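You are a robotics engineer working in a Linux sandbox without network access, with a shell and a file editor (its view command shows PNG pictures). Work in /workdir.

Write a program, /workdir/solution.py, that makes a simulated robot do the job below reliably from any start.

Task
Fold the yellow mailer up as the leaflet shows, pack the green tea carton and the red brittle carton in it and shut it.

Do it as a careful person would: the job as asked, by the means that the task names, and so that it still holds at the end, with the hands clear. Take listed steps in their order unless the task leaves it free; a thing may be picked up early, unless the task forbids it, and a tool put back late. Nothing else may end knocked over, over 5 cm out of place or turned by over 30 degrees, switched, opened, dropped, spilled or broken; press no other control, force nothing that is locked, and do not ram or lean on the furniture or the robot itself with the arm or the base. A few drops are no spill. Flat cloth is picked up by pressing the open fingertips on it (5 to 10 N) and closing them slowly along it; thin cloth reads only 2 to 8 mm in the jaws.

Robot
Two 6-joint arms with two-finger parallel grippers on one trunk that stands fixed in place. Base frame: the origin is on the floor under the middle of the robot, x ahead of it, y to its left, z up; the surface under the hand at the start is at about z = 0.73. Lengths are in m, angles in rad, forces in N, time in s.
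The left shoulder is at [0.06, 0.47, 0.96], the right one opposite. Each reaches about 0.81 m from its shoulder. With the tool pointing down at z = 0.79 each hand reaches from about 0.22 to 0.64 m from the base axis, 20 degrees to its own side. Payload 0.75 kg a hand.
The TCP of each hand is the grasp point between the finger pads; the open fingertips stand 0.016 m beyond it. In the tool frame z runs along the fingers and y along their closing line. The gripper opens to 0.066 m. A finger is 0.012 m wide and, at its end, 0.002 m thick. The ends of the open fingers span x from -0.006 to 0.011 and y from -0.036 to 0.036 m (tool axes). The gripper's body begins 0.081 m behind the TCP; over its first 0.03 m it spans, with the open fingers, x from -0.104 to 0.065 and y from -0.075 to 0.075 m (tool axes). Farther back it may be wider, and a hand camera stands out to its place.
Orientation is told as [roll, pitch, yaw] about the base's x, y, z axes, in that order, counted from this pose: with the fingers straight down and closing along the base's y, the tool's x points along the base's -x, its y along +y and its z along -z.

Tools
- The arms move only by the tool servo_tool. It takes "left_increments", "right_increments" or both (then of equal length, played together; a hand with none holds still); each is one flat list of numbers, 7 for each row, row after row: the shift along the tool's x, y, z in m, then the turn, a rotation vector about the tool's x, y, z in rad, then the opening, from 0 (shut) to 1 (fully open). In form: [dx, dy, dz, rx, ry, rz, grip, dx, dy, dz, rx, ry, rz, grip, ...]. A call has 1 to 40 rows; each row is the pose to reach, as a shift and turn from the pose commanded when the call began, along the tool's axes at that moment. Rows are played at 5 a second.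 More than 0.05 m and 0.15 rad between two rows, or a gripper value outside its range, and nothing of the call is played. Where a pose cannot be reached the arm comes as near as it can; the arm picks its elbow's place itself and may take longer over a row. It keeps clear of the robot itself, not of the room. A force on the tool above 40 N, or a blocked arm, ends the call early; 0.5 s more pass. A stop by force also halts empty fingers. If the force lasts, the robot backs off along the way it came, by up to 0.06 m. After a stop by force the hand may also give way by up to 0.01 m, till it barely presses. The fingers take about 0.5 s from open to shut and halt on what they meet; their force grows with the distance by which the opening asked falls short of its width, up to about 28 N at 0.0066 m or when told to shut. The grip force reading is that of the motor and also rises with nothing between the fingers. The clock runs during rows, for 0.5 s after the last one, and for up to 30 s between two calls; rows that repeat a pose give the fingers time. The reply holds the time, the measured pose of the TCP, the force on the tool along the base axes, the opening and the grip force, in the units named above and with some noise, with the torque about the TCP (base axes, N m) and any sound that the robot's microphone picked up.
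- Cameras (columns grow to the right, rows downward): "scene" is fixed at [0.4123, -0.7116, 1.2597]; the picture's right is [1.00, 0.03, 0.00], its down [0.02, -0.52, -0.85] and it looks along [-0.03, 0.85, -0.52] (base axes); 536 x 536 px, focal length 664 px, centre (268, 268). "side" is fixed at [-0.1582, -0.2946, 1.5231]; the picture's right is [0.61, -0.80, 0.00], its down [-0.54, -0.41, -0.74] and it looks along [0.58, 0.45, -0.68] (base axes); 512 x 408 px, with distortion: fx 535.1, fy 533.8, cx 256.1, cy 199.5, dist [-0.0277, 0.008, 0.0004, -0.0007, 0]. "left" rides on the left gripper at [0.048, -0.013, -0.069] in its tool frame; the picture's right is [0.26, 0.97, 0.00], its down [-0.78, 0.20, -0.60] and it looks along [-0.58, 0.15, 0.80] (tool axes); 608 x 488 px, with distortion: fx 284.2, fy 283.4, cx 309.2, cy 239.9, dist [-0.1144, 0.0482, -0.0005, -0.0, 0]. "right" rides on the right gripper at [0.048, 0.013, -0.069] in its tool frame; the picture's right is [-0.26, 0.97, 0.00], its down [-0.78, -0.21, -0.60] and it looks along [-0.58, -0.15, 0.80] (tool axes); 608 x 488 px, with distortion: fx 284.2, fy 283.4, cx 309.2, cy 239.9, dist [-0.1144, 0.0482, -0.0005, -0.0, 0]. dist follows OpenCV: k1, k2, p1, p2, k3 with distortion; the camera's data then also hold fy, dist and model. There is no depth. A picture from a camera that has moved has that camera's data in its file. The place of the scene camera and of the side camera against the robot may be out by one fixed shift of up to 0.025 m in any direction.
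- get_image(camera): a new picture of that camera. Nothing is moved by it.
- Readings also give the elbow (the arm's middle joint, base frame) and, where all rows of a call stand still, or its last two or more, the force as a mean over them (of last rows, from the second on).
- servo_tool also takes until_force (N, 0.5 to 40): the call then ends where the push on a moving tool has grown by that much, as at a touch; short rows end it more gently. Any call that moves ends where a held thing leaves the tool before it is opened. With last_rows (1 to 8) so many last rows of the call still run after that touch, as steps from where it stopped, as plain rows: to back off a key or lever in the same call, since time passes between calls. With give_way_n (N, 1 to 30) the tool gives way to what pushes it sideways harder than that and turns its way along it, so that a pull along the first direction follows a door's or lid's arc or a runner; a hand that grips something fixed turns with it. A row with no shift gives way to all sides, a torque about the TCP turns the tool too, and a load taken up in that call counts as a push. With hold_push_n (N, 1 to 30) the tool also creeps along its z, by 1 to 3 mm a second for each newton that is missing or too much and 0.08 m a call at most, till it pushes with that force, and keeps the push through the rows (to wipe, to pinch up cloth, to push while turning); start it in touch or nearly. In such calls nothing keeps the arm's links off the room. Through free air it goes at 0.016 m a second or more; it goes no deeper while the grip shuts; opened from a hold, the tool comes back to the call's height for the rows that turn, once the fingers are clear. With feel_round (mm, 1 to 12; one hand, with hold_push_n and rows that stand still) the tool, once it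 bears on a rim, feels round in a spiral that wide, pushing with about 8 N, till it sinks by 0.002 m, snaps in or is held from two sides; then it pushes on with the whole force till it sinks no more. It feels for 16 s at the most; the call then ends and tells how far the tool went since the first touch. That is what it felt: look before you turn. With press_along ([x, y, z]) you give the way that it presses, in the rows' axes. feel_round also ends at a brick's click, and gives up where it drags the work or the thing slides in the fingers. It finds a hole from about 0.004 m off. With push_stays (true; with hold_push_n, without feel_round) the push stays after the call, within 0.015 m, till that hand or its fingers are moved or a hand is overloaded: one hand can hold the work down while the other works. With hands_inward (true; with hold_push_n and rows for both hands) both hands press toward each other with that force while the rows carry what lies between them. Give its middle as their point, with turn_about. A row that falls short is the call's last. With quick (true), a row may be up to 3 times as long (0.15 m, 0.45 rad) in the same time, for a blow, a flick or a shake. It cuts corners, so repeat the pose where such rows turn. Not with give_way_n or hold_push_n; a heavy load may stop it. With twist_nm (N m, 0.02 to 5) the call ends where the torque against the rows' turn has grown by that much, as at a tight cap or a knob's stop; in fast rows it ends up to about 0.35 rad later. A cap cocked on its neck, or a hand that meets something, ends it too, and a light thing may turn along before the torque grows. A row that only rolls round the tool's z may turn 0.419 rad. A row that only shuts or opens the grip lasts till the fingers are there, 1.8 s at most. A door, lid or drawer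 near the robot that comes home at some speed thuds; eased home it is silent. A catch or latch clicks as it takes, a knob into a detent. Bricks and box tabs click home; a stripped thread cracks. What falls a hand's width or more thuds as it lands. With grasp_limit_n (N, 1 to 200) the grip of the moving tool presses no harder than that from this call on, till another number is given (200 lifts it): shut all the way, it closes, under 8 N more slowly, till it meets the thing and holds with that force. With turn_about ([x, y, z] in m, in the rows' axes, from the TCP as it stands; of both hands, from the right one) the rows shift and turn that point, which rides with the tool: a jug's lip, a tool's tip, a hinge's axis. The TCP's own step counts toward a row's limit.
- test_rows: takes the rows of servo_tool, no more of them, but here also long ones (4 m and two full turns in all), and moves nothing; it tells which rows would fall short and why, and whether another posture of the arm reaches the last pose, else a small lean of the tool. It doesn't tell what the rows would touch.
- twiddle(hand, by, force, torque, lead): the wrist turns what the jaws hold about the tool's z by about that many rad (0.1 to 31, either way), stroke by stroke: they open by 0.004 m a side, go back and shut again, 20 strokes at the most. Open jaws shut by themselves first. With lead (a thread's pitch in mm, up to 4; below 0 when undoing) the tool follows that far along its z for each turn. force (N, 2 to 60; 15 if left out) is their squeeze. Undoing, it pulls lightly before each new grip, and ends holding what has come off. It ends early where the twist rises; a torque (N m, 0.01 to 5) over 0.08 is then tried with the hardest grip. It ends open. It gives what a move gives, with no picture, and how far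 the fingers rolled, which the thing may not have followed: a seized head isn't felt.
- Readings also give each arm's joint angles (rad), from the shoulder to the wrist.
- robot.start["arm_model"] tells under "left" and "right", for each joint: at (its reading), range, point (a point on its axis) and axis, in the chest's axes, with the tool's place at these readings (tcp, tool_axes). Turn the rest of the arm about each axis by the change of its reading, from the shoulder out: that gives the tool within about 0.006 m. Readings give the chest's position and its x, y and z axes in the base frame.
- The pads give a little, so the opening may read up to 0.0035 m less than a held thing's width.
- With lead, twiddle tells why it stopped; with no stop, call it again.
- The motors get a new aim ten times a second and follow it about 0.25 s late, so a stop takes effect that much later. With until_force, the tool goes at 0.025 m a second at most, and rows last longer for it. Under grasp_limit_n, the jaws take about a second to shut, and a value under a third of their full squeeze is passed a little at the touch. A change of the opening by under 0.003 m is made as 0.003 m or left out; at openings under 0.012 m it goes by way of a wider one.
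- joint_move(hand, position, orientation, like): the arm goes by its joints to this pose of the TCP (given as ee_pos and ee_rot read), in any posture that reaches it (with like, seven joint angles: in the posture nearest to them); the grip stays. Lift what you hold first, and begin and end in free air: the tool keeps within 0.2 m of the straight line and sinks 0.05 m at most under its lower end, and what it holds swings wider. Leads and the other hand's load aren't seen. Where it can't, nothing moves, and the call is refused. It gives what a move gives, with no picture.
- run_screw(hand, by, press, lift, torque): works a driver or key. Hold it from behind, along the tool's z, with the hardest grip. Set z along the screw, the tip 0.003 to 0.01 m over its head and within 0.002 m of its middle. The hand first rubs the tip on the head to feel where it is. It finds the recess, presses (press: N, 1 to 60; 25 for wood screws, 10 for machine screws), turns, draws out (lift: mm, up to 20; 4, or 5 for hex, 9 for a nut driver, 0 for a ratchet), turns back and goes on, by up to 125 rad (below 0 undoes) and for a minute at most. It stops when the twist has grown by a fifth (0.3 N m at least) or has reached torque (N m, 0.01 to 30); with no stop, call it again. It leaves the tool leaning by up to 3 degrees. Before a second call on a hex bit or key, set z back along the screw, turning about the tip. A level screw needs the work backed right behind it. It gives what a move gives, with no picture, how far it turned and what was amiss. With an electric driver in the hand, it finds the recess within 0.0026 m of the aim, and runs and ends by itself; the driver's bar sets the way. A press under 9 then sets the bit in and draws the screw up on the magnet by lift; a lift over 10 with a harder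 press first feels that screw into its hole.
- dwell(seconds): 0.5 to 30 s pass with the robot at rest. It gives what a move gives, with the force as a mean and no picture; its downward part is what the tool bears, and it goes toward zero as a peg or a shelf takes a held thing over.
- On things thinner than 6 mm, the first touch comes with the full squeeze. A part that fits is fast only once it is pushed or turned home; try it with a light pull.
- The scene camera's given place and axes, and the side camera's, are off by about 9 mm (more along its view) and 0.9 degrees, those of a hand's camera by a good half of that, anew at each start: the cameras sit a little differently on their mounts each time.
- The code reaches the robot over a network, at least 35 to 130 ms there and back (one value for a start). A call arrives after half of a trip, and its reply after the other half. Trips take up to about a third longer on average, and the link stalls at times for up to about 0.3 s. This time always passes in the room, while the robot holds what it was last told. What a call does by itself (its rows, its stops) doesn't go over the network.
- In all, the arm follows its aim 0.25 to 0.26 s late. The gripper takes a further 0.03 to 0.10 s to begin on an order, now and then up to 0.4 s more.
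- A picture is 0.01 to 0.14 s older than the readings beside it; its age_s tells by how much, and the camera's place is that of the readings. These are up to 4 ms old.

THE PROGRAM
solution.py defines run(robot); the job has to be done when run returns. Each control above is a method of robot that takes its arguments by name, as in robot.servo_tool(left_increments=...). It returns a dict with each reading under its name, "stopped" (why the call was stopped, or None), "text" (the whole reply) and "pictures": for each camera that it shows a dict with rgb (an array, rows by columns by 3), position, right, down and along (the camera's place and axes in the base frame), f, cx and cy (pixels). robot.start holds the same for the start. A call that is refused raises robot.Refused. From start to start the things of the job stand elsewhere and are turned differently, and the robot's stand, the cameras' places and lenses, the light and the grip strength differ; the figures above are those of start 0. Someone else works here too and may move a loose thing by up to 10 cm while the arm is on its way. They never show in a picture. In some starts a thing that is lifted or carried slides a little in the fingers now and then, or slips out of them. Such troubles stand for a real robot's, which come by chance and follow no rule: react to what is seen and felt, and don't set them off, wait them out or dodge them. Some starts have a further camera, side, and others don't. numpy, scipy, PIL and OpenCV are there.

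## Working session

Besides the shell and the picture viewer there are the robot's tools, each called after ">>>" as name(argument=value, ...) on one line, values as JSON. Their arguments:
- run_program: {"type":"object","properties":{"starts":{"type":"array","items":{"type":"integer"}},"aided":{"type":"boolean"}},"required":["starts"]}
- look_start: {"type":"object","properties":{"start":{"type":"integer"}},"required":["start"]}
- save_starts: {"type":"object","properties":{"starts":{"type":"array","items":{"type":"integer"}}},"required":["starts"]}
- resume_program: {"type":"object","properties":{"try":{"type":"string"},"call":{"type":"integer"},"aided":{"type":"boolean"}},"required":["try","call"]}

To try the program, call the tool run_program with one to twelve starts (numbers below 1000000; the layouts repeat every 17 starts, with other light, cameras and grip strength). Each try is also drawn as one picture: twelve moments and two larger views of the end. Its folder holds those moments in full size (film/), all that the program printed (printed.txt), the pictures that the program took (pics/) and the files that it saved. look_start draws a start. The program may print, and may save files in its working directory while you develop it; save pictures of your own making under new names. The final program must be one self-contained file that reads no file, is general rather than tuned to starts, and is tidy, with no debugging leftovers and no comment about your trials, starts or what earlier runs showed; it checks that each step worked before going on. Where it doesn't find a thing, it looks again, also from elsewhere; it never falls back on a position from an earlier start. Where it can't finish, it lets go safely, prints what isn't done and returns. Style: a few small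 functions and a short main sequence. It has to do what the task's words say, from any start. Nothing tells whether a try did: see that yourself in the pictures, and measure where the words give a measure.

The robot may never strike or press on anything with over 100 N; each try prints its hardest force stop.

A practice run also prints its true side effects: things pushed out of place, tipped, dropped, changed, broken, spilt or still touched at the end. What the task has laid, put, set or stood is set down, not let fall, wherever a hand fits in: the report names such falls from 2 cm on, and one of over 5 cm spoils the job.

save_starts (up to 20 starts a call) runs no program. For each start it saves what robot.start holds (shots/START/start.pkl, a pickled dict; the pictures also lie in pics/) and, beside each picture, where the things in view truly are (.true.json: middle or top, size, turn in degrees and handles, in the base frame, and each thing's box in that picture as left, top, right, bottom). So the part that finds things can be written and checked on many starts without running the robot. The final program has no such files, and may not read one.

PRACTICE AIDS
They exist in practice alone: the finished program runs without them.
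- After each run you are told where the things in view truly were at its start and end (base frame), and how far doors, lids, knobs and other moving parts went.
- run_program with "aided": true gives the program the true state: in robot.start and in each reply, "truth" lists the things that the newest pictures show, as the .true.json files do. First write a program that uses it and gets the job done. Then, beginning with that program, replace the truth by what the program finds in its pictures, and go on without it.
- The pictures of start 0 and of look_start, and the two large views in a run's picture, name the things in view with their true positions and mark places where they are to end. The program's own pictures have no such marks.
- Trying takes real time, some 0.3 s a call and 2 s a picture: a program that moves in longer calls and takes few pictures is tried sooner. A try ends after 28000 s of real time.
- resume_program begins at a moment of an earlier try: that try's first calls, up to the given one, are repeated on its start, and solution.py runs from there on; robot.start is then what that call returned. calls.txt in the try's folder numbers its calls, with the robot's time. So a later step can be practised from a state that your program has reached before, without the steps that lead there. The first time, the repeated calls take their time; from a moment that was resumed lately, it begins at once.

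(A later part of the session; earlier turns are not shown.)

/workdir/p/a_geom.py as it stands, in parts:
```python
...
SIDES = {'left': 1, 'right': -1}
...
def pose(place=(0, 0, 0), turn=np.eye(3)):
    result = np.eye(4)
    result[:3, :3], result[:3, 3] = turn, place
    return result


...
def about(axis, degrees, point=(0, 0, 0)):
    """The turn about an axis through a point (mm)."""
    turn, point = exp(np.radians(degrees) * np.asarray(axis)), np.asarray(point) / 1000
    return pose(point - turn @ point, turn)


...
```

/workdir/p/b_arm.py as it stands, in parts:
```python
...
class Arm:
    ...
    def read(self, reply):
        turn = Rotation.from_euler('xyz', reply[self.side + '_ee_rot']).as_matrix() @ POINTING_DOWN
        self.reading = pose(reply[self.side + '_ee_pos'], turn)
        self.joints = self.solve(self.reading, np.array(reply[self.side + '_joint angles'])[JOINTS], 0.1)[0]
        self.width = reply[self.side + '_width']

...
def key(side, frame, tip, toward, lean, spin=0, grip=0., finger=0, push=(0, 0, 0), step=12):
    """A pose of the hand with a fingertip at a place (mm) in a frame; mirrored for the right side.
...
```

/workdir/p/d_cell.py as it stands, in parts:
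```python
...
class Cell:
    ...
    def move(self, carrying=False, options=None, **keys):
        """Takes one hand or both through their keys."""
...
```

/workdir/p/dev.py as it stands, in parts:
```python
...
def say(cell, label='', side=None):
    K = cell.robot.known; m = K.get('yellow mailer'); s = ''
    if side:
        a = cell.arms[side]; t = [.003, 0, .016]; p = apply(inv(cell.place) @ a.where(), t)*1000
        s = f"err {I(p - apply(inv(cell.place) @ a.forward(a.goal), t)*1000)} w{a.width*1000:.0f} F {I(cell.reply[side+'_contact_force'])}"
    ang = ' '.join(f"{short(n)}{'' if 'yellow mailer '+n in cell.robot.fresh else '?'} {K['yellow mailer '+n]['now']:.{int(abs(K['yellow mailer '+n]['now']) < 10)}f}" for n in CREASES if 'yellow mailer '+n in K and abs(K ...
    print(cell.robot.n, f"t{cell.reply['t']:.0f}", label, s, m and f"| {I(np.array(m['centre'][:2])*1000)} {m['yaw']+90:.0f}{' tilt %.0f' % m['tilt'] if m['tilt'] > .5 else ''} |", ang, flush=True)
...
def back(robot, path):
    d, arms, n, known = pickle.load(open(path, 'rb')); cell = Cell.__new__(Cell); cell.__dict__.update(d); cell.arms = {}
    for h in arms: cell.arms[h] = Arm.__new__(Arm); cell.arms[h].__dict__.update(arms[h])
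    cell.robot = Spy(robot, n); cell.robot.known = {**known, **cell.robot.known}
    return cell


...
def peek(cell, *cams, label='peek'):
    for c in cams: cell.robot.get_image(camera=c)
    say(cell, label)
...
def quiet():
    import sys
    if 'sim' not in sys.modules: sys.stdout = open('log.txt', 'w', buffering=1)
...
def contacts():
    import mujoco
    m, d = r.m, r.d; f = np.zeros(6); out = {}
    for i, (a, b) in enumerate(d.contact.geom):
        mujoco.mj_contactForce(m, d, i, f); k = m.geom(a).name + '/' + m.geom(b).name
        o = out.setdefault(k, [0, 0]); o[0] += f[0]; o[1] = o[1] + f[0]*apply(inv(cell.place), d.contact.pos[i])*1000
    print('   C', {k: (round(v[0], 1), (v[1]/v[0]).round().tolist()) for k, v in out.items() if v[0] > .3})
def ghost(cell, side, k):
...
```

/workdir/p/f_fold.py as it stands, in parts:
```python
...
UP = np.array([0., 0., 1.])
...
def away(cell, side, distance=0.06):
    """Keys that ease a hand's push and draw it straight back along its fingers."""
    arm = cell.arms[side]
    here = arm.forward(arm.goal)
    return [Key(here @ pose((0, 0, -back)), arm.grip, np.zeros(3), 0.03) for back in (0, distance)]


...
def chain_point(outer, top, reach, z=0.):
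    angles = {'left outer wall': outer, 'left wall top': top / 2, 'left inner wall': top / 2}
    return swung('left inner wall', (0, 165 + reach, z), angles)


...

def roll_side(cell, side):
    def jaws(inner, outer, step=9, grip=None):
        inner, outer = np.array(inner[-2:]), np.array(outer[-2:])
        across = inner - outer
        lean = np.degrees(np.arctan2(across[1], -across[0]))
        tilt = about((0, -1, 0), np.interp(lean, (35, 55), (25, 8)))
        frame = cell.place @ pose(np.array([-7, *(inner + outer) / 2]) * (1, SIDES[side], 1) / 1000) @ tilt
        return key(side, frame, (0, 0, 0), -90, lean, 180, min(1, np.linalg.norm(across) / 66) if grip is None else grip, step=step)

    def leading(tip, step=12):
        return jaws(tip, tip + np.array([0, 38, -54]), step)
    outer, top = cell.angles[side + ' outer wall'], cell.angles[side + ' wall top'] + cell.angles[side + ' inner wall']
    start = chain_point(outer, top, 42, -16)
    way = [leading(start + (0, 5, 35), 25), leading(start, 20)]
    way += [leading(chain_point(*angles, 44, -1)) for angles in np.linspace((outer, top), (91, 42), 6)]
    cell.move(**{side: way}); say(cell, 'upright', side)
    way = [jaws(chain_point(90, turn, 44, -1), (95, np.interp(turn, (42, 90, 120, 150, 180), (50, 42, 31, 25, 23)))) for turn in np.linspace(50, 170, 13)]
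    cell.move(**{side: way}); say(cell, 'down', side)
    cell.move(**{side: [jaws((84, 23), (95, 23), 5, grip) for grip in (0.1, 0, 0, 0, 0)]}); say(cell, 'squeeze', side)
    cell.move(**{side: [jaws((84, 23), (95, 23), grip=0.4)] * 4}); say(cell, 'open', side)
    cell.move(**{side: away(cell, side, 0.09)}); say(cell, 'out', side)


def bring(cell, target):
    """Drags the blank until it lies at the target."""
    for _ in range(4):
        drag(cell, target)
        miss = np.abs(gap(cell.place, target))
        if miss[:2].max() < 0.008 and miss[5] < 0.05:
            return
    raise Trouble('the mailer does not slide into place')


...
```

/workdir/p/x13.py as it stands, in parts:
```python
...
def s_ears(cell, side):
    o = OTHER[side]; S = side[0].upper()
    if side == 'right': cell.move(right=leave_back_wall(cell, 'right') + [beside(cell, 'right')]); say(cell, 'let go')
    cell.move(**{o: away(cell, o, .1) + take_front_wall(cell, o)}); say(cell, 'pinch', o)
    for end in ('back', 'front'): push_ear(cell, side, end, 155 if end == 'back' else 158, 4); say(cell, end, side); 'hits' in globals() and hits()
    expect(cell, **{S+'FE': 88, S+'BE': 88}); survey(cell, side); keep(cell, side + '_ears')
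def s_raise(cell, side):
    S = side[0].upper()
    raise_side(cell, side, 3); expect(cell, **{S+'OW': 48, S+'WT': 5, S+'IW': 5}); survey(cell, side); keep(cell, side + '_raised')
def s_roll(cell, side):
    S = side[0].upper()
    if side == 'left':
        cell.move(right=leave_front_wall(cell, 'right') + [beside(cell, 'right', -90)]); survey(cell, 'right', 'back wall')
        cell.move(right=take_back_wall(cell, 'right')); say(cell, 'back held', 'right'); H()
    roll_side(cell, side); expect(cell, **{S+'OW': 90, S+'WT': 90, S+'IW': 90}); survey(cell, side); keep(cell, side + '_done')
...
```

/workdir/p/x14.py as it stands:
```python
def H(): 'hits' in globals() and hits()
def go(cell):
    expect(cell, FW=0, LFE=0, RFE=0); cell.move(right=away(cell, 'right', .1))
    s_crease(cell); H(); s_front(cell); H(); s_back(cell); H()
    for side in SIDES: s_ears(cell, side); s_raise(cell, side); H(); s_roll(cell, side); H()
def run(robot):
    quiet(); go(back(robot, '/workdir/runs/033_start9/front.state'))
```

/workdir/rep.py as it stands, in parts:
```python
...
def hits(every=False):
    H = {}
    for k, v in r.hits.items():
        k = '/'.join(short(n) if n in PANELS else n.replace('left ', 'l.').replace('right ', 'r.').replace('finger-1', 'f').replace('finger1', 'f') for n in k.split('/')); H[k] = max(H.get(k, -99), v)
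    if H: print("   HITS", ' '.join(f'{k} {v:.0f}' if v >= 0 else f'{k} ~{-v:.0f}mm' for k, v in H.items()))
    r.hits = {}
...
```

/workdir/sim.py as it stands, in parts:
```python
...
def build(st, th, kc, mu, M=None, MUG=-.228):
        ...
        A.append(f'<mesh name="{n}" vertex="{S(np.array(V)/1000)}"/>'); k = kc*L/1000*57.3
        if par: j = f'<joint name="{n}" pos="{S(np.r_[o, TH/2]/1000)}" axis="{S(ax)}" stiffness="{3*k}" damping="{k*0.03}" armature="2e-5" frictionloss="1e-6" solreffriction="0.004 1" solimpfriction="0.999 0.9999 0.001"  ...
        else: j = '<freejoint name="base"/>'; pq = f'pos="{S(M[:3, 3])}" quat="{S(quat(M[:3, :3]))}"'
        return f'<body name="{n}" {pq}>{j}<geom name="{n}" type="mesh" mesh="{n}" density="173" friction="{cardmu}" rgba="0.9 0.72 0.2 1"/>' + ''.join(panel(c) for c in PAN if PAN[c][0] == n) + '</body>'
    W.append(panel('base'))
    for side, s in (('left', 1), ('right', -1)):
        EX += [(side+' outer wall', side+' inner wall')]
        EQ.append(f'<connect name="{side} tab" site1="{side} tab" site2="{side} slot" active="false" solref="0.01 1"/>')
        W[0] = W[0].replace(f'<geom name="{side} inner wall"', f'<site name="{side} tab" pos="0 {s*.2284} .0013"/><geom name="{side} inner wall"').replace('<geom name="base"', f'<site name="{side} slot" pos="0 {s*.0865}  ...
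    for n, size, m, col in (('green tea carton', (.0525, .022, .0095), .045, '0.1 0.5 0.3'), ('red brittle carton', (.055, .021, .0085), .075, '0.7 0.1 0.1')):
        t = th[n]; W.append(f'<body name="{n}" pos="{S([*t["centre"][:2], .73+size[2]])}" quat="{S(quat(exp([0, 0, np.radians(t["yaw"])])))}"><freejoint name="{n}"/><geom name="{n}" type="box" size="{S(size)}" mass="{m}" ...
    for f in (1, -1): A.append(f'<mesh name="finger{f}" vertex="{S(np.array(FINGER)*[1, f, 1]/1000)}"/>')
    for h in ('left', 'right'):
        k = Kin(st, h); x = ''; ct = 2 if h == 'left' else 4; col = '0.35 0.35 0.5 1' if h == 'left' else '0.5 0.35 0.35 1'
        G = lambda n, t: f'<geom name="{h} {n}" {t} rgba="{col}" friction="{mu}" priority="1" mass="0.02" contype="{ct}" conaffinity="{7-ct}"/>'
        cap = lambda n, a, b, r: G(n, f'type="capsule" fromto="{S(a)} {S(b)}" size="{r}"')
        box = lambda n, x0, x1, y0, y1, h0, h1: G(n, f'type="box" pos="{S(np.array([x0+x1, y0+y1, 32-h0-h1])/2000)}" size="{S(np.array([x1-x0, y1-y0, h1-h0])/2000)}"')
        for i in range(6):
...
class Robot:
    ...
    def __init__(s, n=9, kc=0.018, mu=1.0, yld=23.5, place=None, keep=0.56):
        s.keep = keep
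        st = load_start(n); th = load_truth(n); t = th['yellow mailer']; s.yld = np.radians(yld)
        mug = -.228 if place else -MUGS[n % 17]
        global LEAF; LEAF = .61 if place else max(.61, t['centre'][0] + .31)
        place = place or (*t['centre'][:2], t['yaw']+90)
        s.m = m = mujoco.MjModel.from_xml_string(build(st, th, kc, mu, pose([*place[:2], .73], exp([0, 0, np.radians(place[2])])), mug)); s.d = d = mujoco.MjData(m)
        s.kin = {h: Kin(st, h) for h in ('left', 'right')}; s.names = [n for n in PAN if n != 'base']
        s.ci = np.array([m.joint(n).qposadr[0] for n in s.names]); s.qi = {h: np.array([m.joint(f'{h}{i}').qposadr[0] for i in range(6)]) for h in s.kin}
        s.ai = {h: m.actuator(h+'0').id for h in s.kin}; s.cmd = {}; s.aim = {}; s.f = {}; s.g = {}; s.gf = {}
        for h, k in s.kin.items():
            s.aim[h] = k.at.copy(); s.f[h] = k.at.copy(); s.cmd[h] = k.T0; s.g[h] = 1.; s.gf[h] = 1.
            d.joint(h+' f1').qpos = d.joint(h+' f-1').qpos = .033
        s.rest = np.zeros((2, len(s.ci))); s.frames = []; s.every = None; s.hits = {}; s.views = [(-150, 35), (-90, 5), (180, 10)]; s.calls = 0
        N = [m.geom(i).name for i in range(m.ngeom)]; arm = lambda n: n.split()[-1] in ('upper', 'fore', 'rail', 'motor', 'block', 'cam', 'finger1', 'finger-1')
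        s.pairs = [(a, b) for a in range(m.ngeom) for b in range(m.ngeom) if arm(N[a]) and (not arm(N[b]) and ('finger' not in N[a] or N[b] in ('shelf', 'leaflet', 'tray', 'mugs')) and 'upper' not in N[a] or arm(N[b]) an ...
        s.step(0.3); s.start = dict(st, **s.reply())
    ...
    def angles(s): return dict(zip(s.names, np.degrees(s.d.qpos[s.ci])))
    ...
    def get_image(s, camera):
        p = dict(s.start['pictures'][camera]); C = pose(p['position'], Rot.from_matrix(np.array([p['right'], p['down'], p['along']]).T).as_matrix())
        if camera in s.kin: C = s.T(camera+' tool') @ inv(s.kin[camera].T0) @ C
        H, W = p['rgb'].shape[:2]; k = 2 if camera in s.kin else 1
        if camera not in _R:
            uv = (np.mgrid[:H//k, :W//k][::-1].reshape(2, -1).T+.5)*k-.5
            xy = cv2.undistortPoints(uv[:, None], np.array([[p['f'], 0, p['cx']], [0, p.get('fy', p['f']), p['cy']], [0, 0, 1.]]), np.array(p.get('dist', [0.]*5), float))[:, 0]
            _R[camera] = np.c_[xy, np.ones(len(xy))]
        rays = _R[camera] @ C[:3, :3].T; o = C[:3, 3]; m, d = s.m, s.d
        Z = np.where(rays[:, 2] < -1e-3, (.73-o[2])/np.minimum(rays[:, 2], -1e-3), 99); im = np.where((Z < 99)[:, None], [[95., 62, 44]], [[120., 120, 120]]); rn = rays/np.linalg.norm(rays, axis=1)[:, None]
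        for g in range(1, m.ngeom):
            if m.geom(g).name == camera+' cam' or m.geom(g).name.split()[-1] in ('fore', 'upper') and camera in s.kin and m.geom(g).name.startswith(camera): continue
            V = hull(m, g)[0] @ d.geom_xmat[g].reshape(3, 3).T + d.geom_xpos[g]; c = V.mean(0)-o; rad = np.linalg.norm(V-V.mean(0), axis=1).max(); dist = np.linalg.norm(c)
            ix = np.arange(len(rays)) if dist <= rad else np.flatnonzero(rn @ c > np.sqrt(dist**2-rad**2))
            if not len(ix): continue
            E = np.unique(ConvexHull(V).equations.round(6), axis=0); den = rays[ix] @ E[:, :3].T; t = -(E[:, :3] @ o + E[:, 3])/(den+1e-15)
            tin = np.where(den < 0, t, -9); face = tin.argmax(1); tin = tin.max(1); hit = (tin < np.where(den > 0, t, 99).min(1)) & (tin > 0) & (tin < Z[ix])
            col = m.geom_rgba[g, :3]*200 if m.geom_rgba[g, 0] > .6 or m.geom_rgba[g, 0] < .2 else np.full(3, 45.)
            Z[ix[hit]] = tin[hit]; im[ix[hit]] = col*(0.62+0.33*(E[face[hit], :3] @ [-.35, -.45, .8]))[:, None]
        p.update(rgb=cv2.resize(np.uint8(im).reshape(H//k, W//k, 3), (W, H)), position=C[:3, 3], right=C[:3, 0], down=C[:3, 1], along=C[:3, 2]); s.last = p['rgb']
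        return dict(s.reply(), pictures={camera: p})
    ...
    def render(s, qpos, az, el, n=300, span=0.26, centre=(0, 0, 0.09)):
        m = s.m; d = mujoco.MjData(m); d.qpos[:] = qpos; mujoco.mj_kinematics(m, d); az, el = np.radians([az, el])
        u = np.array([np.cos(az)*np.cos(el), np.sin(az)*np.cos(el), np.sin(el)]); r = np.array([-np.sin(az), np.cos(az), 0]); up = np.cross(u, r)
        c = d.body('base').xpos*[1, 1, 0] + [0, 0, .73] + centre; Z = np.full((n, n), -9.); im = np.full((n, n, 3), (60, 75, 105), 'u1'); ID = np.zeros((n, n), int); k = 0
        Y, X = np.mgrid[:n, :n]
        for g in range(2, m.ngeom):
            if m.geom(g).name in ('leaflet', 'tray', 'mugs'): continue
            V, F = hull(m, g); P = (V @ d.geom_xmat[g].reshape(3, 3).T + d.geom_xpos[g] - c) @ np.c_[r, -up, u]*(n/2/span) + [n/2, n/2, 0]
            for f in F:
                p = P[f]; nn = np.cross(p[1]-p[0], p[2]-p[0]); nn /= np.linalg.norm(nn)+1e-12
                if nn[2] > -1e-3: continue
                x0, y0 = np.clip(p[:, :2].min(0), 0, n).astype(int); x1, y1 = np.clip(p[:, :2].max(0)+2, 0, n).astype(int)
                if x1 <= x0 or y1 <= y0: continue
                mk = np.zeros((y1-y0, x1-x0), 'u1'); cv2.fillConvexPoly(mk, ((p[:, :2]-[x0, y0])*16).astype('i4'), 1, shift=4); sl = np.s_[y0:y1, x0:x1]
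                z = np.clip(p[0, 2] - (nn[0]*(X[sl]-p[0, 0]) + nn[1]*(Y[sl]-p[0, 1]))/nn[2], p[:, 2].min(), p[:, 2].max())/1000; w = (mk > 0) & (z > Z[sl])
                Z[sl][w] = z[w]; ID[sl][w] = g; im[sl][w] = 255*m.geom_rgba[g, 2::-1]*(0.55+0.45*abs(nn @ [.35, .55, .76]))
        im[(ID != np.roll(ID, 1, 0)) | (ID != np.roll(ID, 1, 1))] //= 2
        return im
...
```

```bash
cd /workdir && python3 - <<'E'
s=open('p/f_fold.py').read()
old=s[s.index("def roll_side"):s.index("def bring")]
new='''def roll_side(cell, side):
    """Rolls the raised side over the ears with one finger, backs it with the other and squeezes its tabs home."""
    def jaws(tip, grip=1., step=9):
        frame = cell.place @ pose(np.array([-7, SIDES[side] * tip[1], tip[2]]) / 1000) @ about((0, -1, 0), 25)
        return key(side, frame, (0, 0, 0), -90, 0, 180, grip, -1, step=step)

    def leading(outer, top, shift=(0, 0, 0), step=12):
        return jaws(chain_point(outer, top, 63) + (0, 7, -20) + shift, step=step)
    outer, top = cell.angles[side + ' outer wall'], cell.angles[side + ' wall top'] + cell.angles[side + ' inner wall']
    way = [leading(outer, top, (0, 25, 45), None), leading(outer, top, (0, 20, 0), 20)]
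    way += [leading(*angles) for angles in np.linspace((outer, top), (88, 28), 6)]
    cell.move(**{side: way}); say(cell, 'upright', side)
    way = []
    for turn in np.linspace(45, 170, 14):
        tip = chain_point(90, turn, 44, -1)
        way.append(jaws(tip, min(1, (np.interp(turn, (95, 125), (115, 95)) - tip[1]) / 66)))
    cell.move(**{side: way}); say(cell, 'down', side)
    cell.move(**{side: [jaws((0, 89.5 - 33 * grip, 23), grip) for grip in (0.1, 0, 0, 0, 0)]}); say(cell, 'squeeze', side)
    cell.move(**{side: [jaws((0, 76, 23), 0.4)] * 4}); say(cell, 'open', side)
    cell.move(**{side: away(cell, side, 0.09)}); say(cell, 'out', side)


'''
open('p/f_fold.py','w').write(s.replace(old,new))
E
cat p/x13.py p/x14.py > /tmp/x.py
python3 rep.py /tmp/x.py "load('raised'); cell.move(right=leave_front_wall(cell, 'right') + [beside(cell, 'right', -90)]+take_back_wall(cell,'right')); r.film(1); roll_side(cell,'left'); H(); r.every=None;expect(cell,LOW=90,LWT=90,LIW=90); s_ears(cell,'right'); s_raise(cell,'right'); s_roll(cell,'right'); sheet.update(k=12, views=[(180,5)])" 2>&1 | cut -c1-200; ./mkp p/x13.py p/x14.py
```

```text
2 t19 upright err 0,1,0 w66 F -7,12,6 | 374,123 1 | FW 85 BW 86 LFE 88 LBE 88 LOW 84 LWT 24 LIW 16
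3 t23 down err 2,-2,3 w19 F 0,-3,13 | 374,123 1 | LOW 88 LWT 86 LIW 82
   click left
4 t25 squeeze err 2,-1,3 w8 F 2,-6,7 | 374,122 0 | LWT 92 LIW 89
5 t26 open err 2,-1,2 w26 F -1,0,8 | 374,122 0 | 
6 t28 out err 0,0,0 w26 F 9,-10,-8 | 374,122 0 | 
   HITS FW/r.f 26 BW/r.f 30 LIW/l.f 28 LOW/l.f 29
7 t33 let go  | 373,122 0 | BW 81
8 t40 pinch err 1,0,1 w2 F -1,-1,24 | 379,124 2 | FW 87
10 t51 ear over err 1,0,1 w-2 F -11,-15,9 | 379,124 2 | RBE 150
11 t53 back err 0,0,0 w-2 F 9,9,-8 | 379,124 2 | RBE 89
   HITS BW/r.f 14 r.rail/RLW ~12mm FW/l.f 27 r.rail/table ~5mm RBE/r.f 2 r.block/RLW ~11mm
13 t66 ear over err 7,-4,-1 w-2 F -6,-14,8 | 379,125 2 | RFE 149
14 t68 front err 0,0,0 w-2 F 8,9,-9 | 379,125 1 | RFE 88
   HITS FW/l.f 30 RFE/r.f 2
18   SEE 109 0.63 379,125,1 moved 4,1,1 vs 0,-1,0 BW 81 LOW 86(89)
20 t73 lifted err 0,0,0 w66 F -9,-10,9 | 374,164 -1 tilt 5 | 
21 t76 down err 0,0,-1 w66 F -9,-9,8 | 382,127 3 | ROW 7.3 RWT 4.9 RIW 4.4
22 t83 up err 1,0,2 w66 F -10,-14,6 | 386,125 4 | ROW 72 RWT 44 RIW 37
27   SEE 44 0.46 385,121,3 moved 6,-3,2 vs -1,-4,0 LWT 95(90) ROW 57(43) RWT 6(21) RIW 6(18)
28 t92 upright err 1,0,1 w66 F -10,-22,2 | 385,126 3 | ROW 64 RWT 39 RIW 34
29 t95 down err 7,14,43 w33 F 2,15,24 | 387,129 5 | RFE 107 RBE 114 ROW 54 RWT 81 RIW 37
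30 t97 squeeze err 7,19,45 w31 F 3,16,23 | 387,130 5 | RFE 91 RBE 108 RWT 77 RIW 40
31 t98 open err 8,20,46 w31 F -5,-3,22 | 387,131 5 | RFE 85 RWT 74 RIW 43
32 t100 out err 0,0,0 w26 F 9,20,-3 | 385,129 3 | RBE 79 ROW 47 RWT 45 RIW 28
36   SEE 45 0.42 384,128,4 moved -2,7,1 vs -1,-1,1 LFE 93(89) LOW 85(89) LWT 97(90) RFE 89(85) RBE 77 ROW 89(47) RWT 90(45) RIW 90(28)
   HITS FW/l.f 30 LWT/l.f 3 RIW/r.f 35
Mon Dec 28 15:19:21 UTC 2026
```

```bash
cd /workdir && python3 rep.py /tmp/x.py "
load('raised'); cell.move(right=leave_front_wall(cell, 'right') + [beside(cell, 'right', -90)]+take_back_wall(cell,'right')); roll_side(cell,'left'); expect(cell,LOW=90,LWT=90,LIW=90); s_ears(cell,'right'); save('rears')
say0=say
def say(c,l='',s=None):
    say0(c,l,s)
    if l=='up': contacts(); print({short(k):round(v) for k,v in r.angles().items()})
s_raise(cell,'right')" 2>&1 | cut -c1-600 | tail -8
```

```text
18   SEE 109 0.63 379,125,1 moved 4,1,1 vs 0,-1,0 BW 81 LOW 86(89)
20 t73 lifted err 0,0,0 w66 F -9,-10,9 | 374,164 -1 tilt 5 | 
21 t76 down err 0,0,-1 w66 F -9,-9,8 | 382,127 3 | ROW 7.3 RWT 4.9 RIW 4.4
22 t83 up err 1,0,2 w66 F -10,-14,6 | 386,125 4 | ROW 72 RWT 44 RIW 37
   C {'table/base': (np.float64(5.8), [7.0, -0.0, -0.0]), 'table/green tea carton': (np.float64(0.4), [32.0, 435.0, -0.0]), 'table/red brittle carton': (np.float64(0.7), [174.0, -259.0, -0.0]), 'front wall/left finger1': (np.float64(27.1), [-52.0, 42.0, 41.0]), 'front wall/left finger-1': (np.float64(28.2), [-54.0, 41.0, 41.0]), 'left front ear/left outer wall': (np.float64(0.4), [-3.0, 92.0, 9.0]), 'left front ear/left inner wall': (np.float64(1.3), [-50.0, 87.0, 63.0]), 'left back ear/left wall top': (np.float64(0.9), [43.0, 93.0, 65.0]), 'right inner wall/right finger-1': (np.float64(1.1), 
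{'FW': 87, 'BW': 81, 'lid': -1, 'TF': 0, 'LFE': 89, 'LBE': 89, 'LOW': 89, 'LWT': 90, 'LIW': 89, 'LLW': 0, 'RFE': 88, 'RBE': 89, 'ROW': 72, 'RWT': 44, 'RIW': 37, 'RLW': 0}
27   SEE 44 0.46 385,121,3 moved 6,-3,2 vs -1,-4,0 LWT 95(90) ROW 57(43) RWT 6(21) RIW 6(18)
   HITS FW/l.f 29 LWT/l.f 3 RIW/r.f 3
```

```bash
cd /workdir && sed -i "s/{k: (round(v\[0\], 1), (v\[1\]\/v\[0\]).round().tolist()) for k, v in out.items() if v\[0\] > .3}/'; '.join(f\"{'\/'.join(short(n) if n in PANELS else n[:12] for n in k.split('\/'))} {v[0]:.1f} @{I(v[1]\/v[0])}\" for k, v in out.items() if v[0] > .3 and not k.endswith('carton'))/" p/dev.py && python3 rep.py /tmp/x.py "
load('rears')
say0=say
def say(c,l='',s=None):
    say0(c,l,s)
    if l=='up': contacts()
s_raise(cell,'right')" 2>&1 | cut -c1-600 | tail -4
```

```text
4 t83 up err 2,0,2 w66 F -10,-14,6 | 385,125 3 | ROW 84 RWT 35 RIW 26
   C table/base 21.7 @-52,33,0; FW/left finger1 28.7 @-53,42,41; FW/left finger- 27.3 @-55,42,41; LFE/LIW 1.5 @-51,87,63; LBE/LWT 0.8 @42,93,65; RIW/right finger 1.3 @-16,-74,89
9   SEE 50 0.48 385,124,3 moved 6,0,2 vs 0,-1,0 LWT 96(90) RBE 85(89) ROW 53(46) RWT 7(16) RIW 7(12)
   HITS FW/l.f 29 LWT/l.f 3 RIW/r.f 1
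```

```bash
cd /workdir && python3 - <<'E'
s=open('p/f_fold.py').read()
old=s[s.index("    def leading(outer, top"):s.index("    cell.move(**{side: way}); say(cell, 'down', side)\n    cell.move(**{side: [jaws((0, 89.5")]
new='''    way = [jaws((0, 205, 130), step=None), jaws((0, 215, 55), step=25), jaws((0, 150, 68), step=14), jaws((0, 100, 82), step=12), jaws((0, 78, 88))]
    cell.move(**{side: way}); say(cell, 'upright', side)
    way = []
    for turn in np.linspace(50, 170, 13):
        tip = chain_point(90, turn, np.interp(turn, (50, 110), (28, 44)), -1)
        way.append(jaws(tip, min(1, (np.interp(turn, (95, 125), (120, 95)) - tip[1]) / 66)))
'''
open('p/f_fold.py','w').write(s.replace(old,new))
E
cat p/x13.py p/x14.py > /tmp/x.py
for a in "LOW=48,LWT=8,LIW=2" "LOW=36,LWT=36,LIW=78" "LOW=43,LWT=21,LIW=18" "LOW=30,LWT=0,LIW=0"; do python3 rep.py /tmp/x.py "setup(place=(.375,.124,0), BW=75, FW=87, LFE=88, LBE=88, $a); cell.move(left=[beside(cell,'left')], right=[beside(cell, 'right', -90)]+take_back_wall(cell,'right')); roll_side(cell,'left')" 2>&1 | cut -c1-200 & done; wait
python3 rep.py /tmp/x.py "load('rears'); s_raise(cell,'right'); s_roll(cell,'right'); save('both')" 2>&1 | cut -c1-200; ./mkp p/x13.py p/x14.py
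```

```text
2 t15 upright err 0,2,0 w66 F -8,12,6 | 371,122 2 | FW 84 BW 86 LFE 88 LBE 89 LOW 85 LWT 32 LIW 26
3 t19 down err 2,-2,3 w19 F 0,-3,13 | 371,122 2 | LOW 88 LWT 86 LIW 82
   click left
4 t21 squeeze err 2,-2,3 w8 F 3,-9,7 | 371,122 2 | LOW 90 LWT 90 LIW 91
5 t22 open err 1,-1,2 w26 F -1,-1,7 | 371,122 2 | 
6 t24 out err 0,0,0 w26 F 9,-10,-8 | 371,122 2 | 
   HITS BW/r.f 31 LIW/l.f 27 LOW/l.f 29 l.block/TF ~11mm l.block/lid ~11mm
2 t15 upright err 0,0,0 w66 F -8,11,6 | 373,123 1 | FW 85 BW 86 LFE 88 LBE 88 LOW 36 LWT 36 LIW 78
3 t19 down err 19,9,33 w22 F -23,21,72 | 385,118 -2 | LFE 92 LBE 92 LOW 27 LWT 106 LIW 20
4 t21 squeeze err 23,9,25 w21 F -5,13,45 | 386,118 -2 | FW 90 LFE 90 LBE 89 LOW 18 LWT 95 LIW 42
5 t22 open err 22,5,23 w26 F -3,15,36 | 384,118 -1 | FW 93 LFE 96 LBE 97 LOW 22 LWT 77 LIW 68
6 t23 out err 0,0,0 w26 F 9,-10,-8 | 373,116 3 | FW 78 LFE 89 LBE 89 LOW 35 LWT 55 LIW 49
   HITS BW/r.f 33 LIW/l.f 70 LFE/l.f 57 LBE/l.f 1 RBE/r.f 6
2 t15 upright err 0,4,-1 w66 F -8,13,5 | 370,121 3 | FW 85 BW 86 LFE 90 LBE 90 LOW 91 LWT 23 LIW 11
3 t19 down err 2,-3,3 w19 F 0,-3,13 | 370,121 3 | LOW 88 LWT 86 LIW 82
   click left
4 t21 squeeze err 2,-3,3 w8 F 3,-9,7 | 370,121 3 | LOW 90 LWT 91 LIW 91
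5 t22 open err 1,-1,2 w26 F -1,-1,7 | 370,121 3 | LIW 89
6 t24 out err 0,0,0 w26 F 9,-10,-8 | 370,121 3 | 
   HITS BW/r.f 28 LIW/l.f 28 RBE/r.f 4 LOW/l.f 29 l.block/TF ~10mm l.block/lid ~9mm
2 t15 upright err 1,1,0 w66 F -8,12,6 | 372,122 2 | FW 85 BW 86 LFE 88 LBE 88 LOW 59 LWT 48 LIW 48
3 t19 down err 2,-2,3 w19 F 0,-3,13 | 372,122 2 | LOW 88 LWT 85 LIW 83
   click left
4 t21 squeeze err 3,-2,3 w8 F 3,-7,7 | 372,122 2 | LWT 90 LIW 91
5 t22 open err 2,0,2 w26 F -1,0,7 | 372,122 2 | 
6 t23 out err 0,0,0 w26 F 9,-10,-8 | 372,122 2 | 
   HITS BW/r.f 31 LIW/l.f 27 LOW/l.f 31 l.block/TF ~11mm l.block/lid ~11mm
2 t73 lifted err 0,0,0 w66 F -9,-10,9 | 374,164 -1 tilt 5 | FW 88 BW 81 LFE 89 LBE 89 LOW 89 LWT 90 LIW 89 RFE 88 RBE 89
3 t76 down err 0,0,-1 w66 F -9,-9,8 | 381,126 3 | ROW 7.3 RWT 4.9 RIW 4.4
4 t83 up err 2,0,2 w66 F -10,-14,6 | 385,125 3 | ROW 84 RWT 35 RIW 26
9   SEE 50 0.48 385,124,3 moved 6,0,2 vs 0,-1,0 LWT 96(90) RBE 85(89) ROW 53(46) RWT 7(16) RIW 7(12)
10 t92 upright err 1,-1,1 w66 F -9,-22,4 | 385,126 3 | ROW 86 RWT 32 RIW 23
11 t96 down err 4,2,5 w19 F 11,25,-4 | 384,126 3 | ROW 88 RWT 85 RIW 82
   click right
12 t97 squeeze err 4,1,5 w8 F 9,20,-2 | 384,126 3 | RWT 89 RIW 93
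13 t99 open err 4,0,5 w26 F 1,2,0 | 384,126 3 | 
14 t100 out err 0,0,0 w26 F 10,20,-3 | 384,126 3 | 
18   SEE 112 0.57 383,125,4 moved -2,0,0 vs 0,-1,0 FW 84(87) LWT 98(90) RBE 81(89) RWT 93(88)
   HITS FW/l.f 29 LWT/l.f 3 RIW/r.f 29 ROW/r.f 30
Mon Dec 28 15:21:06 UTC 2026
```

>>> resume_program(try="033_start9", call=98, aided=true)

```text
start 9: the program ran to its end; ended at 410 s after 93 calls; force stops 0; side effects: gift box front is still touched; picture: runs/038_start9/film.png
truly, at the start (base frame, m): yellow mailer middle [0.336, 0.109, 0.731], turned -79.0 degrees; green tea carton middle [0.443, 0.508, 0.739], turned 117.0 degrees; yellow mailer inside top [0.34, 0.11, 0.733], turned -79.0 degrees; red brittle carton middle [0.402, -0.184, 0.738], turned 43.0 degrees; yellow mailer right front ear middle [0.272, -0.02, 0.731], turned to -0.0 degrees (shut 90.0, open 0.0); yellow mailer right outer wall middle [0.361, -0.014, 0.731], turned to -0.0 degrees (shut 90.0, open 0.0); yellow mailer front wall middle [0.249, 0.093, 0.731], turned to 0.0 degrees (shut 90.0, open 0.0); yellow mailer right wall top middle [0.367, -0.049, 0.731], turned to 0.0 degrees (shut 90.0, open 0.0); yellow mailer right inner wall middle [0.374, -0.084, 0.731], turned to 0.0 degrees (shut 90.0, open 0.0); yellow mailer right back ear middle [0.444, 0.013, 0.731], turned to 0.0 degrees (shut 90.0, open 0.0); yellow mailer back wall middle [0.424, 0.127, 0.731], turned to -0.0 degrees (shut 90.0, open 0.0); yellow mailer left front ear middle [0.228, 0.206, 0.731], turned to -0.0 degrees (shut 90.0, open 0.0); yellow mailer left inner wall middle [0.299, 0.303, 0.731], turned to 0.0 degrees (shut 90.0, open 0.0); yellow mailer left outer wall middle [0.312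, 0.233, 0.731], turned to -0.0 degrees (shut 90.0, open 0.0); yellow mailer left wall top middle [0.305, 0.268, 0.731], turned to 0.0 degrees (shut 90.0, open 0.0); yellow mailer right lid wing middle [0.53, 0.039, 0.731], turned to 0.0 degrees (shut 90.0, open 0.0)
truly, at the end (base frame, m): yellow mailer middle [0.362, 0.117, 0.732], turned -92.0 degrees; green tea carton middle [0.443, 0.508, 0.739], turned 117.0 degrees; yellow mailer inside top [0.366, 0.117, 0.733], turned -92.0 degrees; red brittle carton middle [0.557, -0.129, 0.738], turned 0.0 degrees; yellow mailer front wall middle [0.305, 0.119, 0.764], turned to 89.1 degrees (shut 90.0, open 0.0); yellow mailer left front ear middle [0.334, 0.209, 0.763], turned to 88.4 degrees (shut 90.0, open 0.0); yellow mailer right inner wall middle [0.358, 0.008, 0.808], turned to 61.3 degrees (shut 90.0, open 0.0); yellow mailer right front ear middle [0.327, 0.028, 0.763], turned to 88.5 degrees (shut 90.0, open 0.0); yellow mailer right wall top middle [0.357, -0.017, 0.786], turned to 29.8 degrees (shut 90.0, open 0.0); yellow mailer left inner wall middle [0.367, 0.239, 0.804], turned to 34.1 degrees (shut 90.0, open 0.0); yellow mailer left outer wall middle [0.366, 0.236, 0.752], turned to 39.7 degrees (shut 90.0, open 0.0); yellow mailer right outer wall middle [0.358, 0.003, 0.757], turned to 51.2 degrees (shut 90.0, open 0.0); yellow mailer left back ear middle [0.408, 0.206, 0.769], turned to 88.9 degrees (shut 90.0, open 0.0); yellow mailer left wall top middle [0.367, 0.26, 0.777], turned to 55.8 degrees (shut 90.0, open 0.0); yellow mailer right back ear middle [0.401, 0.024, 0.769], turned to 85.0 degrees (shut 90.0, open 0.0); yellow mailer back wall middle [0.429, 0.115, 0.762], turned to 71.0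 degrees (shut 90.0, open 0.0)
truly, parts that move: yellow mailer right front ear turns from 90 (shut) to 0 (open) degrees: -0 at the start, -39.2 to 152.8 on the way, 88.5 at the end; yellow mailer right outer wall turns from 90 (shut) to 0 (open) degrees: -0 at the start, -0 to 90.7 on the way, 51.2 at the end; yellow mailer front wall turns from 90 (shut) to 0 (open) degrees: 0 at the start, 0 to 149.8 on the way, 89.1 at the end; yellow mailer right wall top turns from 90 (shut) to 0 (open) degrees: 0 at the start, -0.5 to 41.3 on the way, 29.8 at the end; yellow mailer right inner wall turns from 90 (shut) to 0 (open) degrees: 0 at the start, 0 to 109.9 on the way, 61.3 at the end; yellow mailer right back ear turns from 90 (shut) to 0 (open) degrees: 0 at the start, -8.2 to 147.4 on the way, 85 at the end; yellow mailer back wall turns from 90 (shut) to 0 (open) degrees: -0 at the start, -0 to 140.2 on the way, 71 at the end; yellow mailer left front ear turns from 90 (shut) to 0 (open) degrees: -0 at the start, -39.2 to 152.7 on the way, 88.4 at the end
```

```bash
cd /workdir; cat runs/038_start9/log.txt | cut -c1-250
```

```text
102 t187 tilted err 0,0,-2 w2 F -8,2,0 | 364,129 -1 tilt 43 | FW 43 BW 55 LLW -24 ROW 2.4
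109   SEE 216 0.76 376,122,0 moved -6,-1,1 vs 3,-3,0 FW 14 BW 48
STATE creased at call 109
110 t204 hold err 0,2,4 w0 F -5,-5,25 | 373,125 0 | FW 13 BW 48 LLW? 0.1 ROW 0.4
112 t217 over err -5,-3,5 w66 F -10,7,12 | 374,125 0 | FW 150 LFE -39 RFE -39
117   SEE 145 0.65 378,122,0 moved 1,0,0 vs 4,-3,0 LFE -5(-17) RFE -5(-17)
STATE front at call 117
118 t224 hold err 1,4,4 w66 F -3,-4,24 | 374,125 0 | FW 87 LFE -17 RFE -17
121 t242 over err 13,0,11 w0 F 9,-1,2 | 373,125 0 | BW 140 LBE -8.2 RBE -8.2
126   SEE 147 0.64 377,124,0 moved 0,1,0 vs 4,-1,0 BW 79(140) LFE -7(-17) RFE -5(-17) RBE -1
STATE walls at call 126
127 t256 pinch err -4,-1,-1 w2 F -1,-3,14 | 370,126 0 | FW 89 BW 78 LBE -1.1 RBE -1.1
129 t266 ear over err 0,-2,1 w0 F -4,2,4 | 370,126 0 | BW 71 LBE 159
130 t269 back err 2,-3,2 w0 F 5,-1,-5 | 370,126 0 | LBE 92
132 t281 ear over err 3,2,0 w0 F 4,1,-3 | 375,121 -2 | LFE 153
133 t284 front err 2,-3,2 w0 F 5,-1,-6 | 375,121 -2 | LFE 89
137   SEE 100 0.52 378,119,-2 moved 1,-4,-2 vs 3,-2,0 FW 90 BW 71 RFE -5(-17)
STATE left_ears at call 137
139 t290 lifted err 0,-3,2 w66 F -4,2,5 | 372,82 -1 tilt 7 | RWT 2.4
140 t293 down err 0,-3,1 w66 F -3,2,3 | 374,119 -2 | LOW 9.1 LWT 4.5 LIW 4.0
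141 t300 up err 3,3,1 w66 F -4,6,4 | 374,119 -2 | LOW 90 LWT 25 LIW 12
146   SEE 119 0.57 377,118,-2 moved -2,-1,0 vs 3,-1,0 LFE 91 LWT 5(10) LIW 5(1) RFE -6(-17)
STATE left_raised at call 146
151   SEE 179 0.64 377,117,-2 moved 0,-1,0 vs 3,-3,0 LWT 5(10) LIW 5(1) RFE -17
152 t315 back held err -2,1,0 w2 F 8,7,5 | 372,118 -2 | FW 87 BW 88 LOW? 47 LWT 10 LIW 1.3
153 t321 upright err 0,6,-1 w65 F -4,7,1 | 370,117 -2 | LOW 90 LWT 20 LIW 7.6
154 t325 down err 4,-7,11 w20 F -4,0,16 | 370,116 -1 | LBE 90 LWT 99 LIW 61
155 t327 squeeze err 4,-10,12 w19 F -4,-2,16 | 370,116 -1 | LIW 64
156 t328 open err 3,-7,7 w27 F -1,-2,5 | 369,118 -2 | 
157 t330 out err 2,0,3 w27 F 4,-4,-3 | 365,119 -1 | LOW 51 LWT 56 LIW 34
161   SEE 42 0.41 369,116,-1 moved -9,-1,1 vs 4,-3,0 BW 81(87) LOW 92(51) LWT 90(56) LIW 91(34)
STATE left_done at call 161
162 t338 let go  | 361,119 -1 | 
163 t345 pinch err 0,1,0 w2 F -1,-3,15 | 367,120 0 | FW 90 BW 77 LOW 36 LWT 73 LIW 43
165 t356 ear over err -3,3,2 w0 F -5,-7,3 | 367,120 -1 | BW 73 RBE 147
166 t359 back err -1,1,-1 w0 F 6,4,-6 | 367,120 -1 | RBE 85
168 t371 ear over err 4,0,2 w0 F -2,-7,5 | 367,120 -1 | RFE 153
169 t374 front err 2,3,1 w0 F 5,5,-6 | 367,120 -1 | RFE 88
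173   SEE 105 0.55 370,119,-1 moved 1,3,1 vs 3,-1,0 BW 73 LOW 96(36) LWT 88(73) LIW 89(43) RBE 83
STATE right_ears at call 173
175 t380 lifted err -2,3,4 w66 F -4,-4,4 | 368,160 -1 tilt 8 | FW 85
176 t383 down err -1,3,4 w66 F -4,-5,4 | 368,124 0 | FW 90 LOW 33 ROW 9.1 RWT 4.6 RIW 4.1
177 t390 up err 5,-3,2 w66 F -5,-10,4 | 368,124 0 | RBE 92 ROW 90 RWT 21 RIW 12
182   SEE 44 0.43 372,123,0 moved 2,4,1 vs 4,-1,0 LOW 96(33) LWT 88(71) LIW 89(42) RBE 83(92) RWT 4(8)
STATE right_raised at call 182
183 t401 upright err 3,-8,-2 w64 F -7,-18,2 | 370,125 1 | RFE 97 RIW 9.1
184 t405 down err 8,6,27 w25 F 1,4,14 | 370,125 1 | RFE 102 RBE 94 RWT 41 RIW 99
185 t407 squeeze err 8,7,29 w22 F -3,-5,14 | 370,125 1 | RFE 90 RBE 90 RWT 35 RIW 110
186 t408 open err 7,8,24 w24 F -4,-8,7 | 370,125 1 | 
187 t410 out err -3,0,-2 w27 F 5,14,-3 | 362,117 -2 | BW 71 LOW 40 LWT 56 LIW 34 RBE 85 ROW 51 RWT 30 RIW 61
191   SEE 62 0.45 367,116,-2 moved -5,-8,-2 vs 5,-1,0 LOW 96(40) LWT 89(56) LIW 90(34) ROW 95(51) RWT 89(30) RIW 89(61)
STATE right_done at call 191
```

```bash
cd /workdir
python3 - <<'E'
s=open('sim.py').read()
s=s.replace("""f'<site name="{side} tab" pos="0 {s*.2284} .0013"/><geom name="{side} inner wall"')""","""f'<site name="{side} tab" pos="0 {s*.2284} .0013"/><geom name="{side} tabs" type="box" pos="0 {s*.2295} .0013" size=".04 .0015 .0013" mass="0" contype="8" conaffinity="0" friction=".45" rgba="0.9 0.72 0.2 1"/><geom name="{side} inner wall"')""")
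s=s.replace("""    for n, size, m, col in""","""    W[0] = W[0].replace('<geom name="base"', '<geom name="slots" type="box" pos="0 0 -.0024" size=".05 .0843 .005" mass="0" contype="0" conaffinity="8" friction=".45" rgba="0.9 0.72 0.2 1"/><geom name="base"')
    for n, size, m, col in""")
s=s.replace("if m.geom(g).name in ('leaflet', 'tray', 'mugs'): continue","if m.geom(g).name in ('leaflet', 'tray', 'mugs', 'slots'): continue").replace("if m.geom(g).name == camera+' cam' or","if m.geom(g).name in (camera+' cam', 'slots') or")
s=s.replace("(not arm(N[b]) and (","(not arm(N[b]) and N[b] != 'slots' and (").replace("mu=1.0","mu=1.3")
open('sim.py','w').write(s)
E
cat p/x13.py p/x14.py > /tmp/x.py
PRE="setup(place=(.375,.124,0), BW=75, FW=87, LFE=88, LBE=88, LOW=48,LWT=10,LIW=2); cell.move(left=[beside(cell,'left')], right=[beside(cell, 'right', -90)]+take_back_wall(cell,'right'));"
python3 rep.py /tmp/x.py "$PRE roll_side(cell,'left')" 2>&1 | cut -c1-200
python3 - <<'E'
s=open('/workdir/p/f_fold.py').read()
old=s[s.index("    way = []\n    for turn in np.linspace(50, 170, 13):"):s.index("    cell.move(**{side: away(cell, side, 0.09)}); say(cell, 'out', side)")]
new='''    way = []
    for turn in np.linspace(50, 140, 10):
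        tip = chain_point(90, turn, np.interp(turn, (50, 90), (32, 50)), -1)
        way.append(jaws(tip, min(1, (np.interp(turn, (95, 125), (120, 97)) - tip[1]) / 66)))
    cell.move(**{side: way}); say(cell, 'down', side)
    cell.move(**{side: [jaws((0, 95 - max(66 * grip, 5), 28), grip) for grip in (0.55, 0.48, 0.41, 0.34, 0.27, 0.2, 0.1, 0, 0, 0)]}); say(cell, 'squeeze', side)
    cell.move(**{side: [jaws((0, 89.5, 28), 0)._replace(push=-UP * force) for force in (8, 16, 24, 24, 24, 12, 0)]}); say(cell, 'seated', side)
    cell.move(**{side: [jaws((0, 76, 28), 0.4)] * 4}); say(cell, 'open', side)
'''
open('/workdir/p/f_fold.py','w').write(s.replace(old,new))
E
python3 rep.py /tmp/x.py "$PRE roll_side(cell,'left')" 2>&1 | cut -c1-200
```

```text
2 t15 upright err 0,4,-1 w66 F -8,13,5 | 371,121 3 | FW 85 BW 86 LFE 90 LBE 90 LOW 91 LWT 24 LIW 10
3 t19 down err 2,-3,4 w19 F 0,-3,15 | 371,121 3 | LOW 88 LWT 86 LIW 82
4 t21 squeeze err 3,-3,4 w8 F 3,-8,9 | 371,121 3 | LWT 81 LIW 100
   click left
5 t22 open err 2,-1,2 w26 F -1,0,8 | 371,121 3 | LWT 85 LIW 94
6 t23 out err 0,0,0 w26 F 9,-10,-8 | 371,121 3 | 
   HITS BW/r.f 31 LIW/l.f 27 RBE/r.f 5 LOW/l.f 29 l.block/TF ~10mm l.block/lid ~10mm
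2 t15 upright err 0,4,-1 w66 F -8,13,5 | 371,121 3 | FW 85 BW 86 LFE 90 LBE 90 LOW 91 LWT 24 LIW 10
3 t19 down err 1,-1,2 w44 F 0,-2,12 | 371,121 3 | LWT 79 LIW 62
4 t22 squeeze err 1,-2,2 w8 F -1,3,-4 | 371,122 3 | LWT 81 LIW 100
   click left
5 t24 seated err 0,-1,1 w8 F -2,3,0 | 368,123 2 | LWT 85 LIW 96
6 t26 open err 0,-1,1 w26 F -2,4,1 | 368,123 2 | LIW 94
7 t27 out err 0,0,0 w26 F 9,-10,-7 | 368,123 2 | 
   HITS BW/r.f 31 LIW/l.f 30 RBE/r.f 5 l.block/TF ~9mm LOW/l.f 31 l.block/lid ~10mm
```

```bash
cd /workdir && cat > p/x16.py <<'E'
def H(): 'hits' in globals() and hits()
def true(cell, n): return cell.robot.known['yellow mailer ' + n]['now']
def go(cell):
    move = cell.move
    def slow(carrying=False, options=None, **keys):
        (side, way), *more = keys.items()
        if more or len(way) not in (10, 7) or way[0].step is None: return move(carrying, options, **keys)
        for i in range(0, len(way), 3): move(carrying, options, **{side: way[i:i+3]}); say(cell, f'   .{i}', side)
    cell.move = slow
    keep0 = keep
    def keep1(c, n): del cell.move; keep0(c, n); cell.move = slow
    globals()['keep'] = keep1
    s_roll(cell, 'left'); peek(cell, 'scene')
    if true(cell, 'left outer wall') < 80: return
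    s_ears(cell, 'right'); s_raise(cell, 'right'); s_roll(cell, 'right'); peek(cell, 'scene', 'side')
def run(robot):
    quiet(); go(back(robot, '/workdir/runs/038_start9/left_raised.state'))
E
cat p/x13.py p/x16.py > /tmp/x.py; python3 rep.py /tmp/x.py "load('raised'); go(cell); save('both')" 2>&1 | cut -c1-200 | tail -22; ./mkp p/x13.py p/x16.py
```

```text
54 t110    .6 err -5,8,1 w8 F -6,-9,0 | 371,122 3 | RWT 79 RIW 102
55 t111    .9 err -5,8,1 w8 F -6,-8,1 | 371,122 3 | 
55 t111 squeeze err -5,8,1 w8 F -6,-8,1 | 371,122 3 | 
56 t112    .0 err -5,7,0 w8 F -6,-8,26 | 370,122 3 | 
57 t114    .3 err -5,8,0 w8 F -3,-1,13 | 370,122 3 | ROW 90 RWT 82 RIW 100
58 t115    .6 err -5,8,0 w8 F -3,-1,1 | 370,122 3 | 
58 t115 seated err -5,8,0 w8 F -3,-1,1 | 370,122 3 | 
   click right
59 t116 open err -3,4,0 w26 F -3,-5,4 | 371,122 3 | RWT 84 RIW 95
60 t118 out err 0,0,0 w26 F 8,18,-3 | 371,122 3 | 
64   SEE 96 0.59 370,122,4 moved -3,8,-1 vs -1,0,0 FW 85 LFE 85(89) LBE 81(89) LOW 85(89) LWT 96(87) LIW 90 RBE 93(89) RWT 88(85) RIW 90(95)
66 t118 peek  | 371,122 3 | 
   HITS FW/l.f 30 LWT/l.f 4 RIW/r.f 32 RWT/r.f 27 l.block/r.rail ~9mm ROW/r.f 27
Traceback (most recent call last):
  File "/workdir/rep.py", line 30, in <module>
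    try: exec(sys.argv[2])
         ~~~~^^^^^^^^^^^^^
  File "<string>", line 1, in <module>
  File "/workdir/rep.py", line 7, in save
    def save(name): pickle.dump((r.dump(), {h: a.__dict__ for h, a in cell.arms.items()}, {k: v for k, v in cell.__dict__.items() if k not in ('robot', 'arms')}), open(f'/workdir/v/{name}.rep', 'wb'))
                    ~~~~~~~~~~~^^^^^^^^^^^^^^^^^^^^^^^^^^^^^^^^^^^^^^^^^^^^^^^^^^^^^^^^^^^^^^^^^^^^^^^^^^^^^^^^^^^^^^^^^^^^^^^^^^^^^^^^^^^^^^^^^^^^^^^^^^^^^^^^^^^^^^^^^^^^^^^^^^^^^^^^^^^^^^^^^^^^^^^^^
AttributeError: Can't get local object 'go.<locals>.slow'
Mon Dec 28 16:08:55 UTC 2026
```

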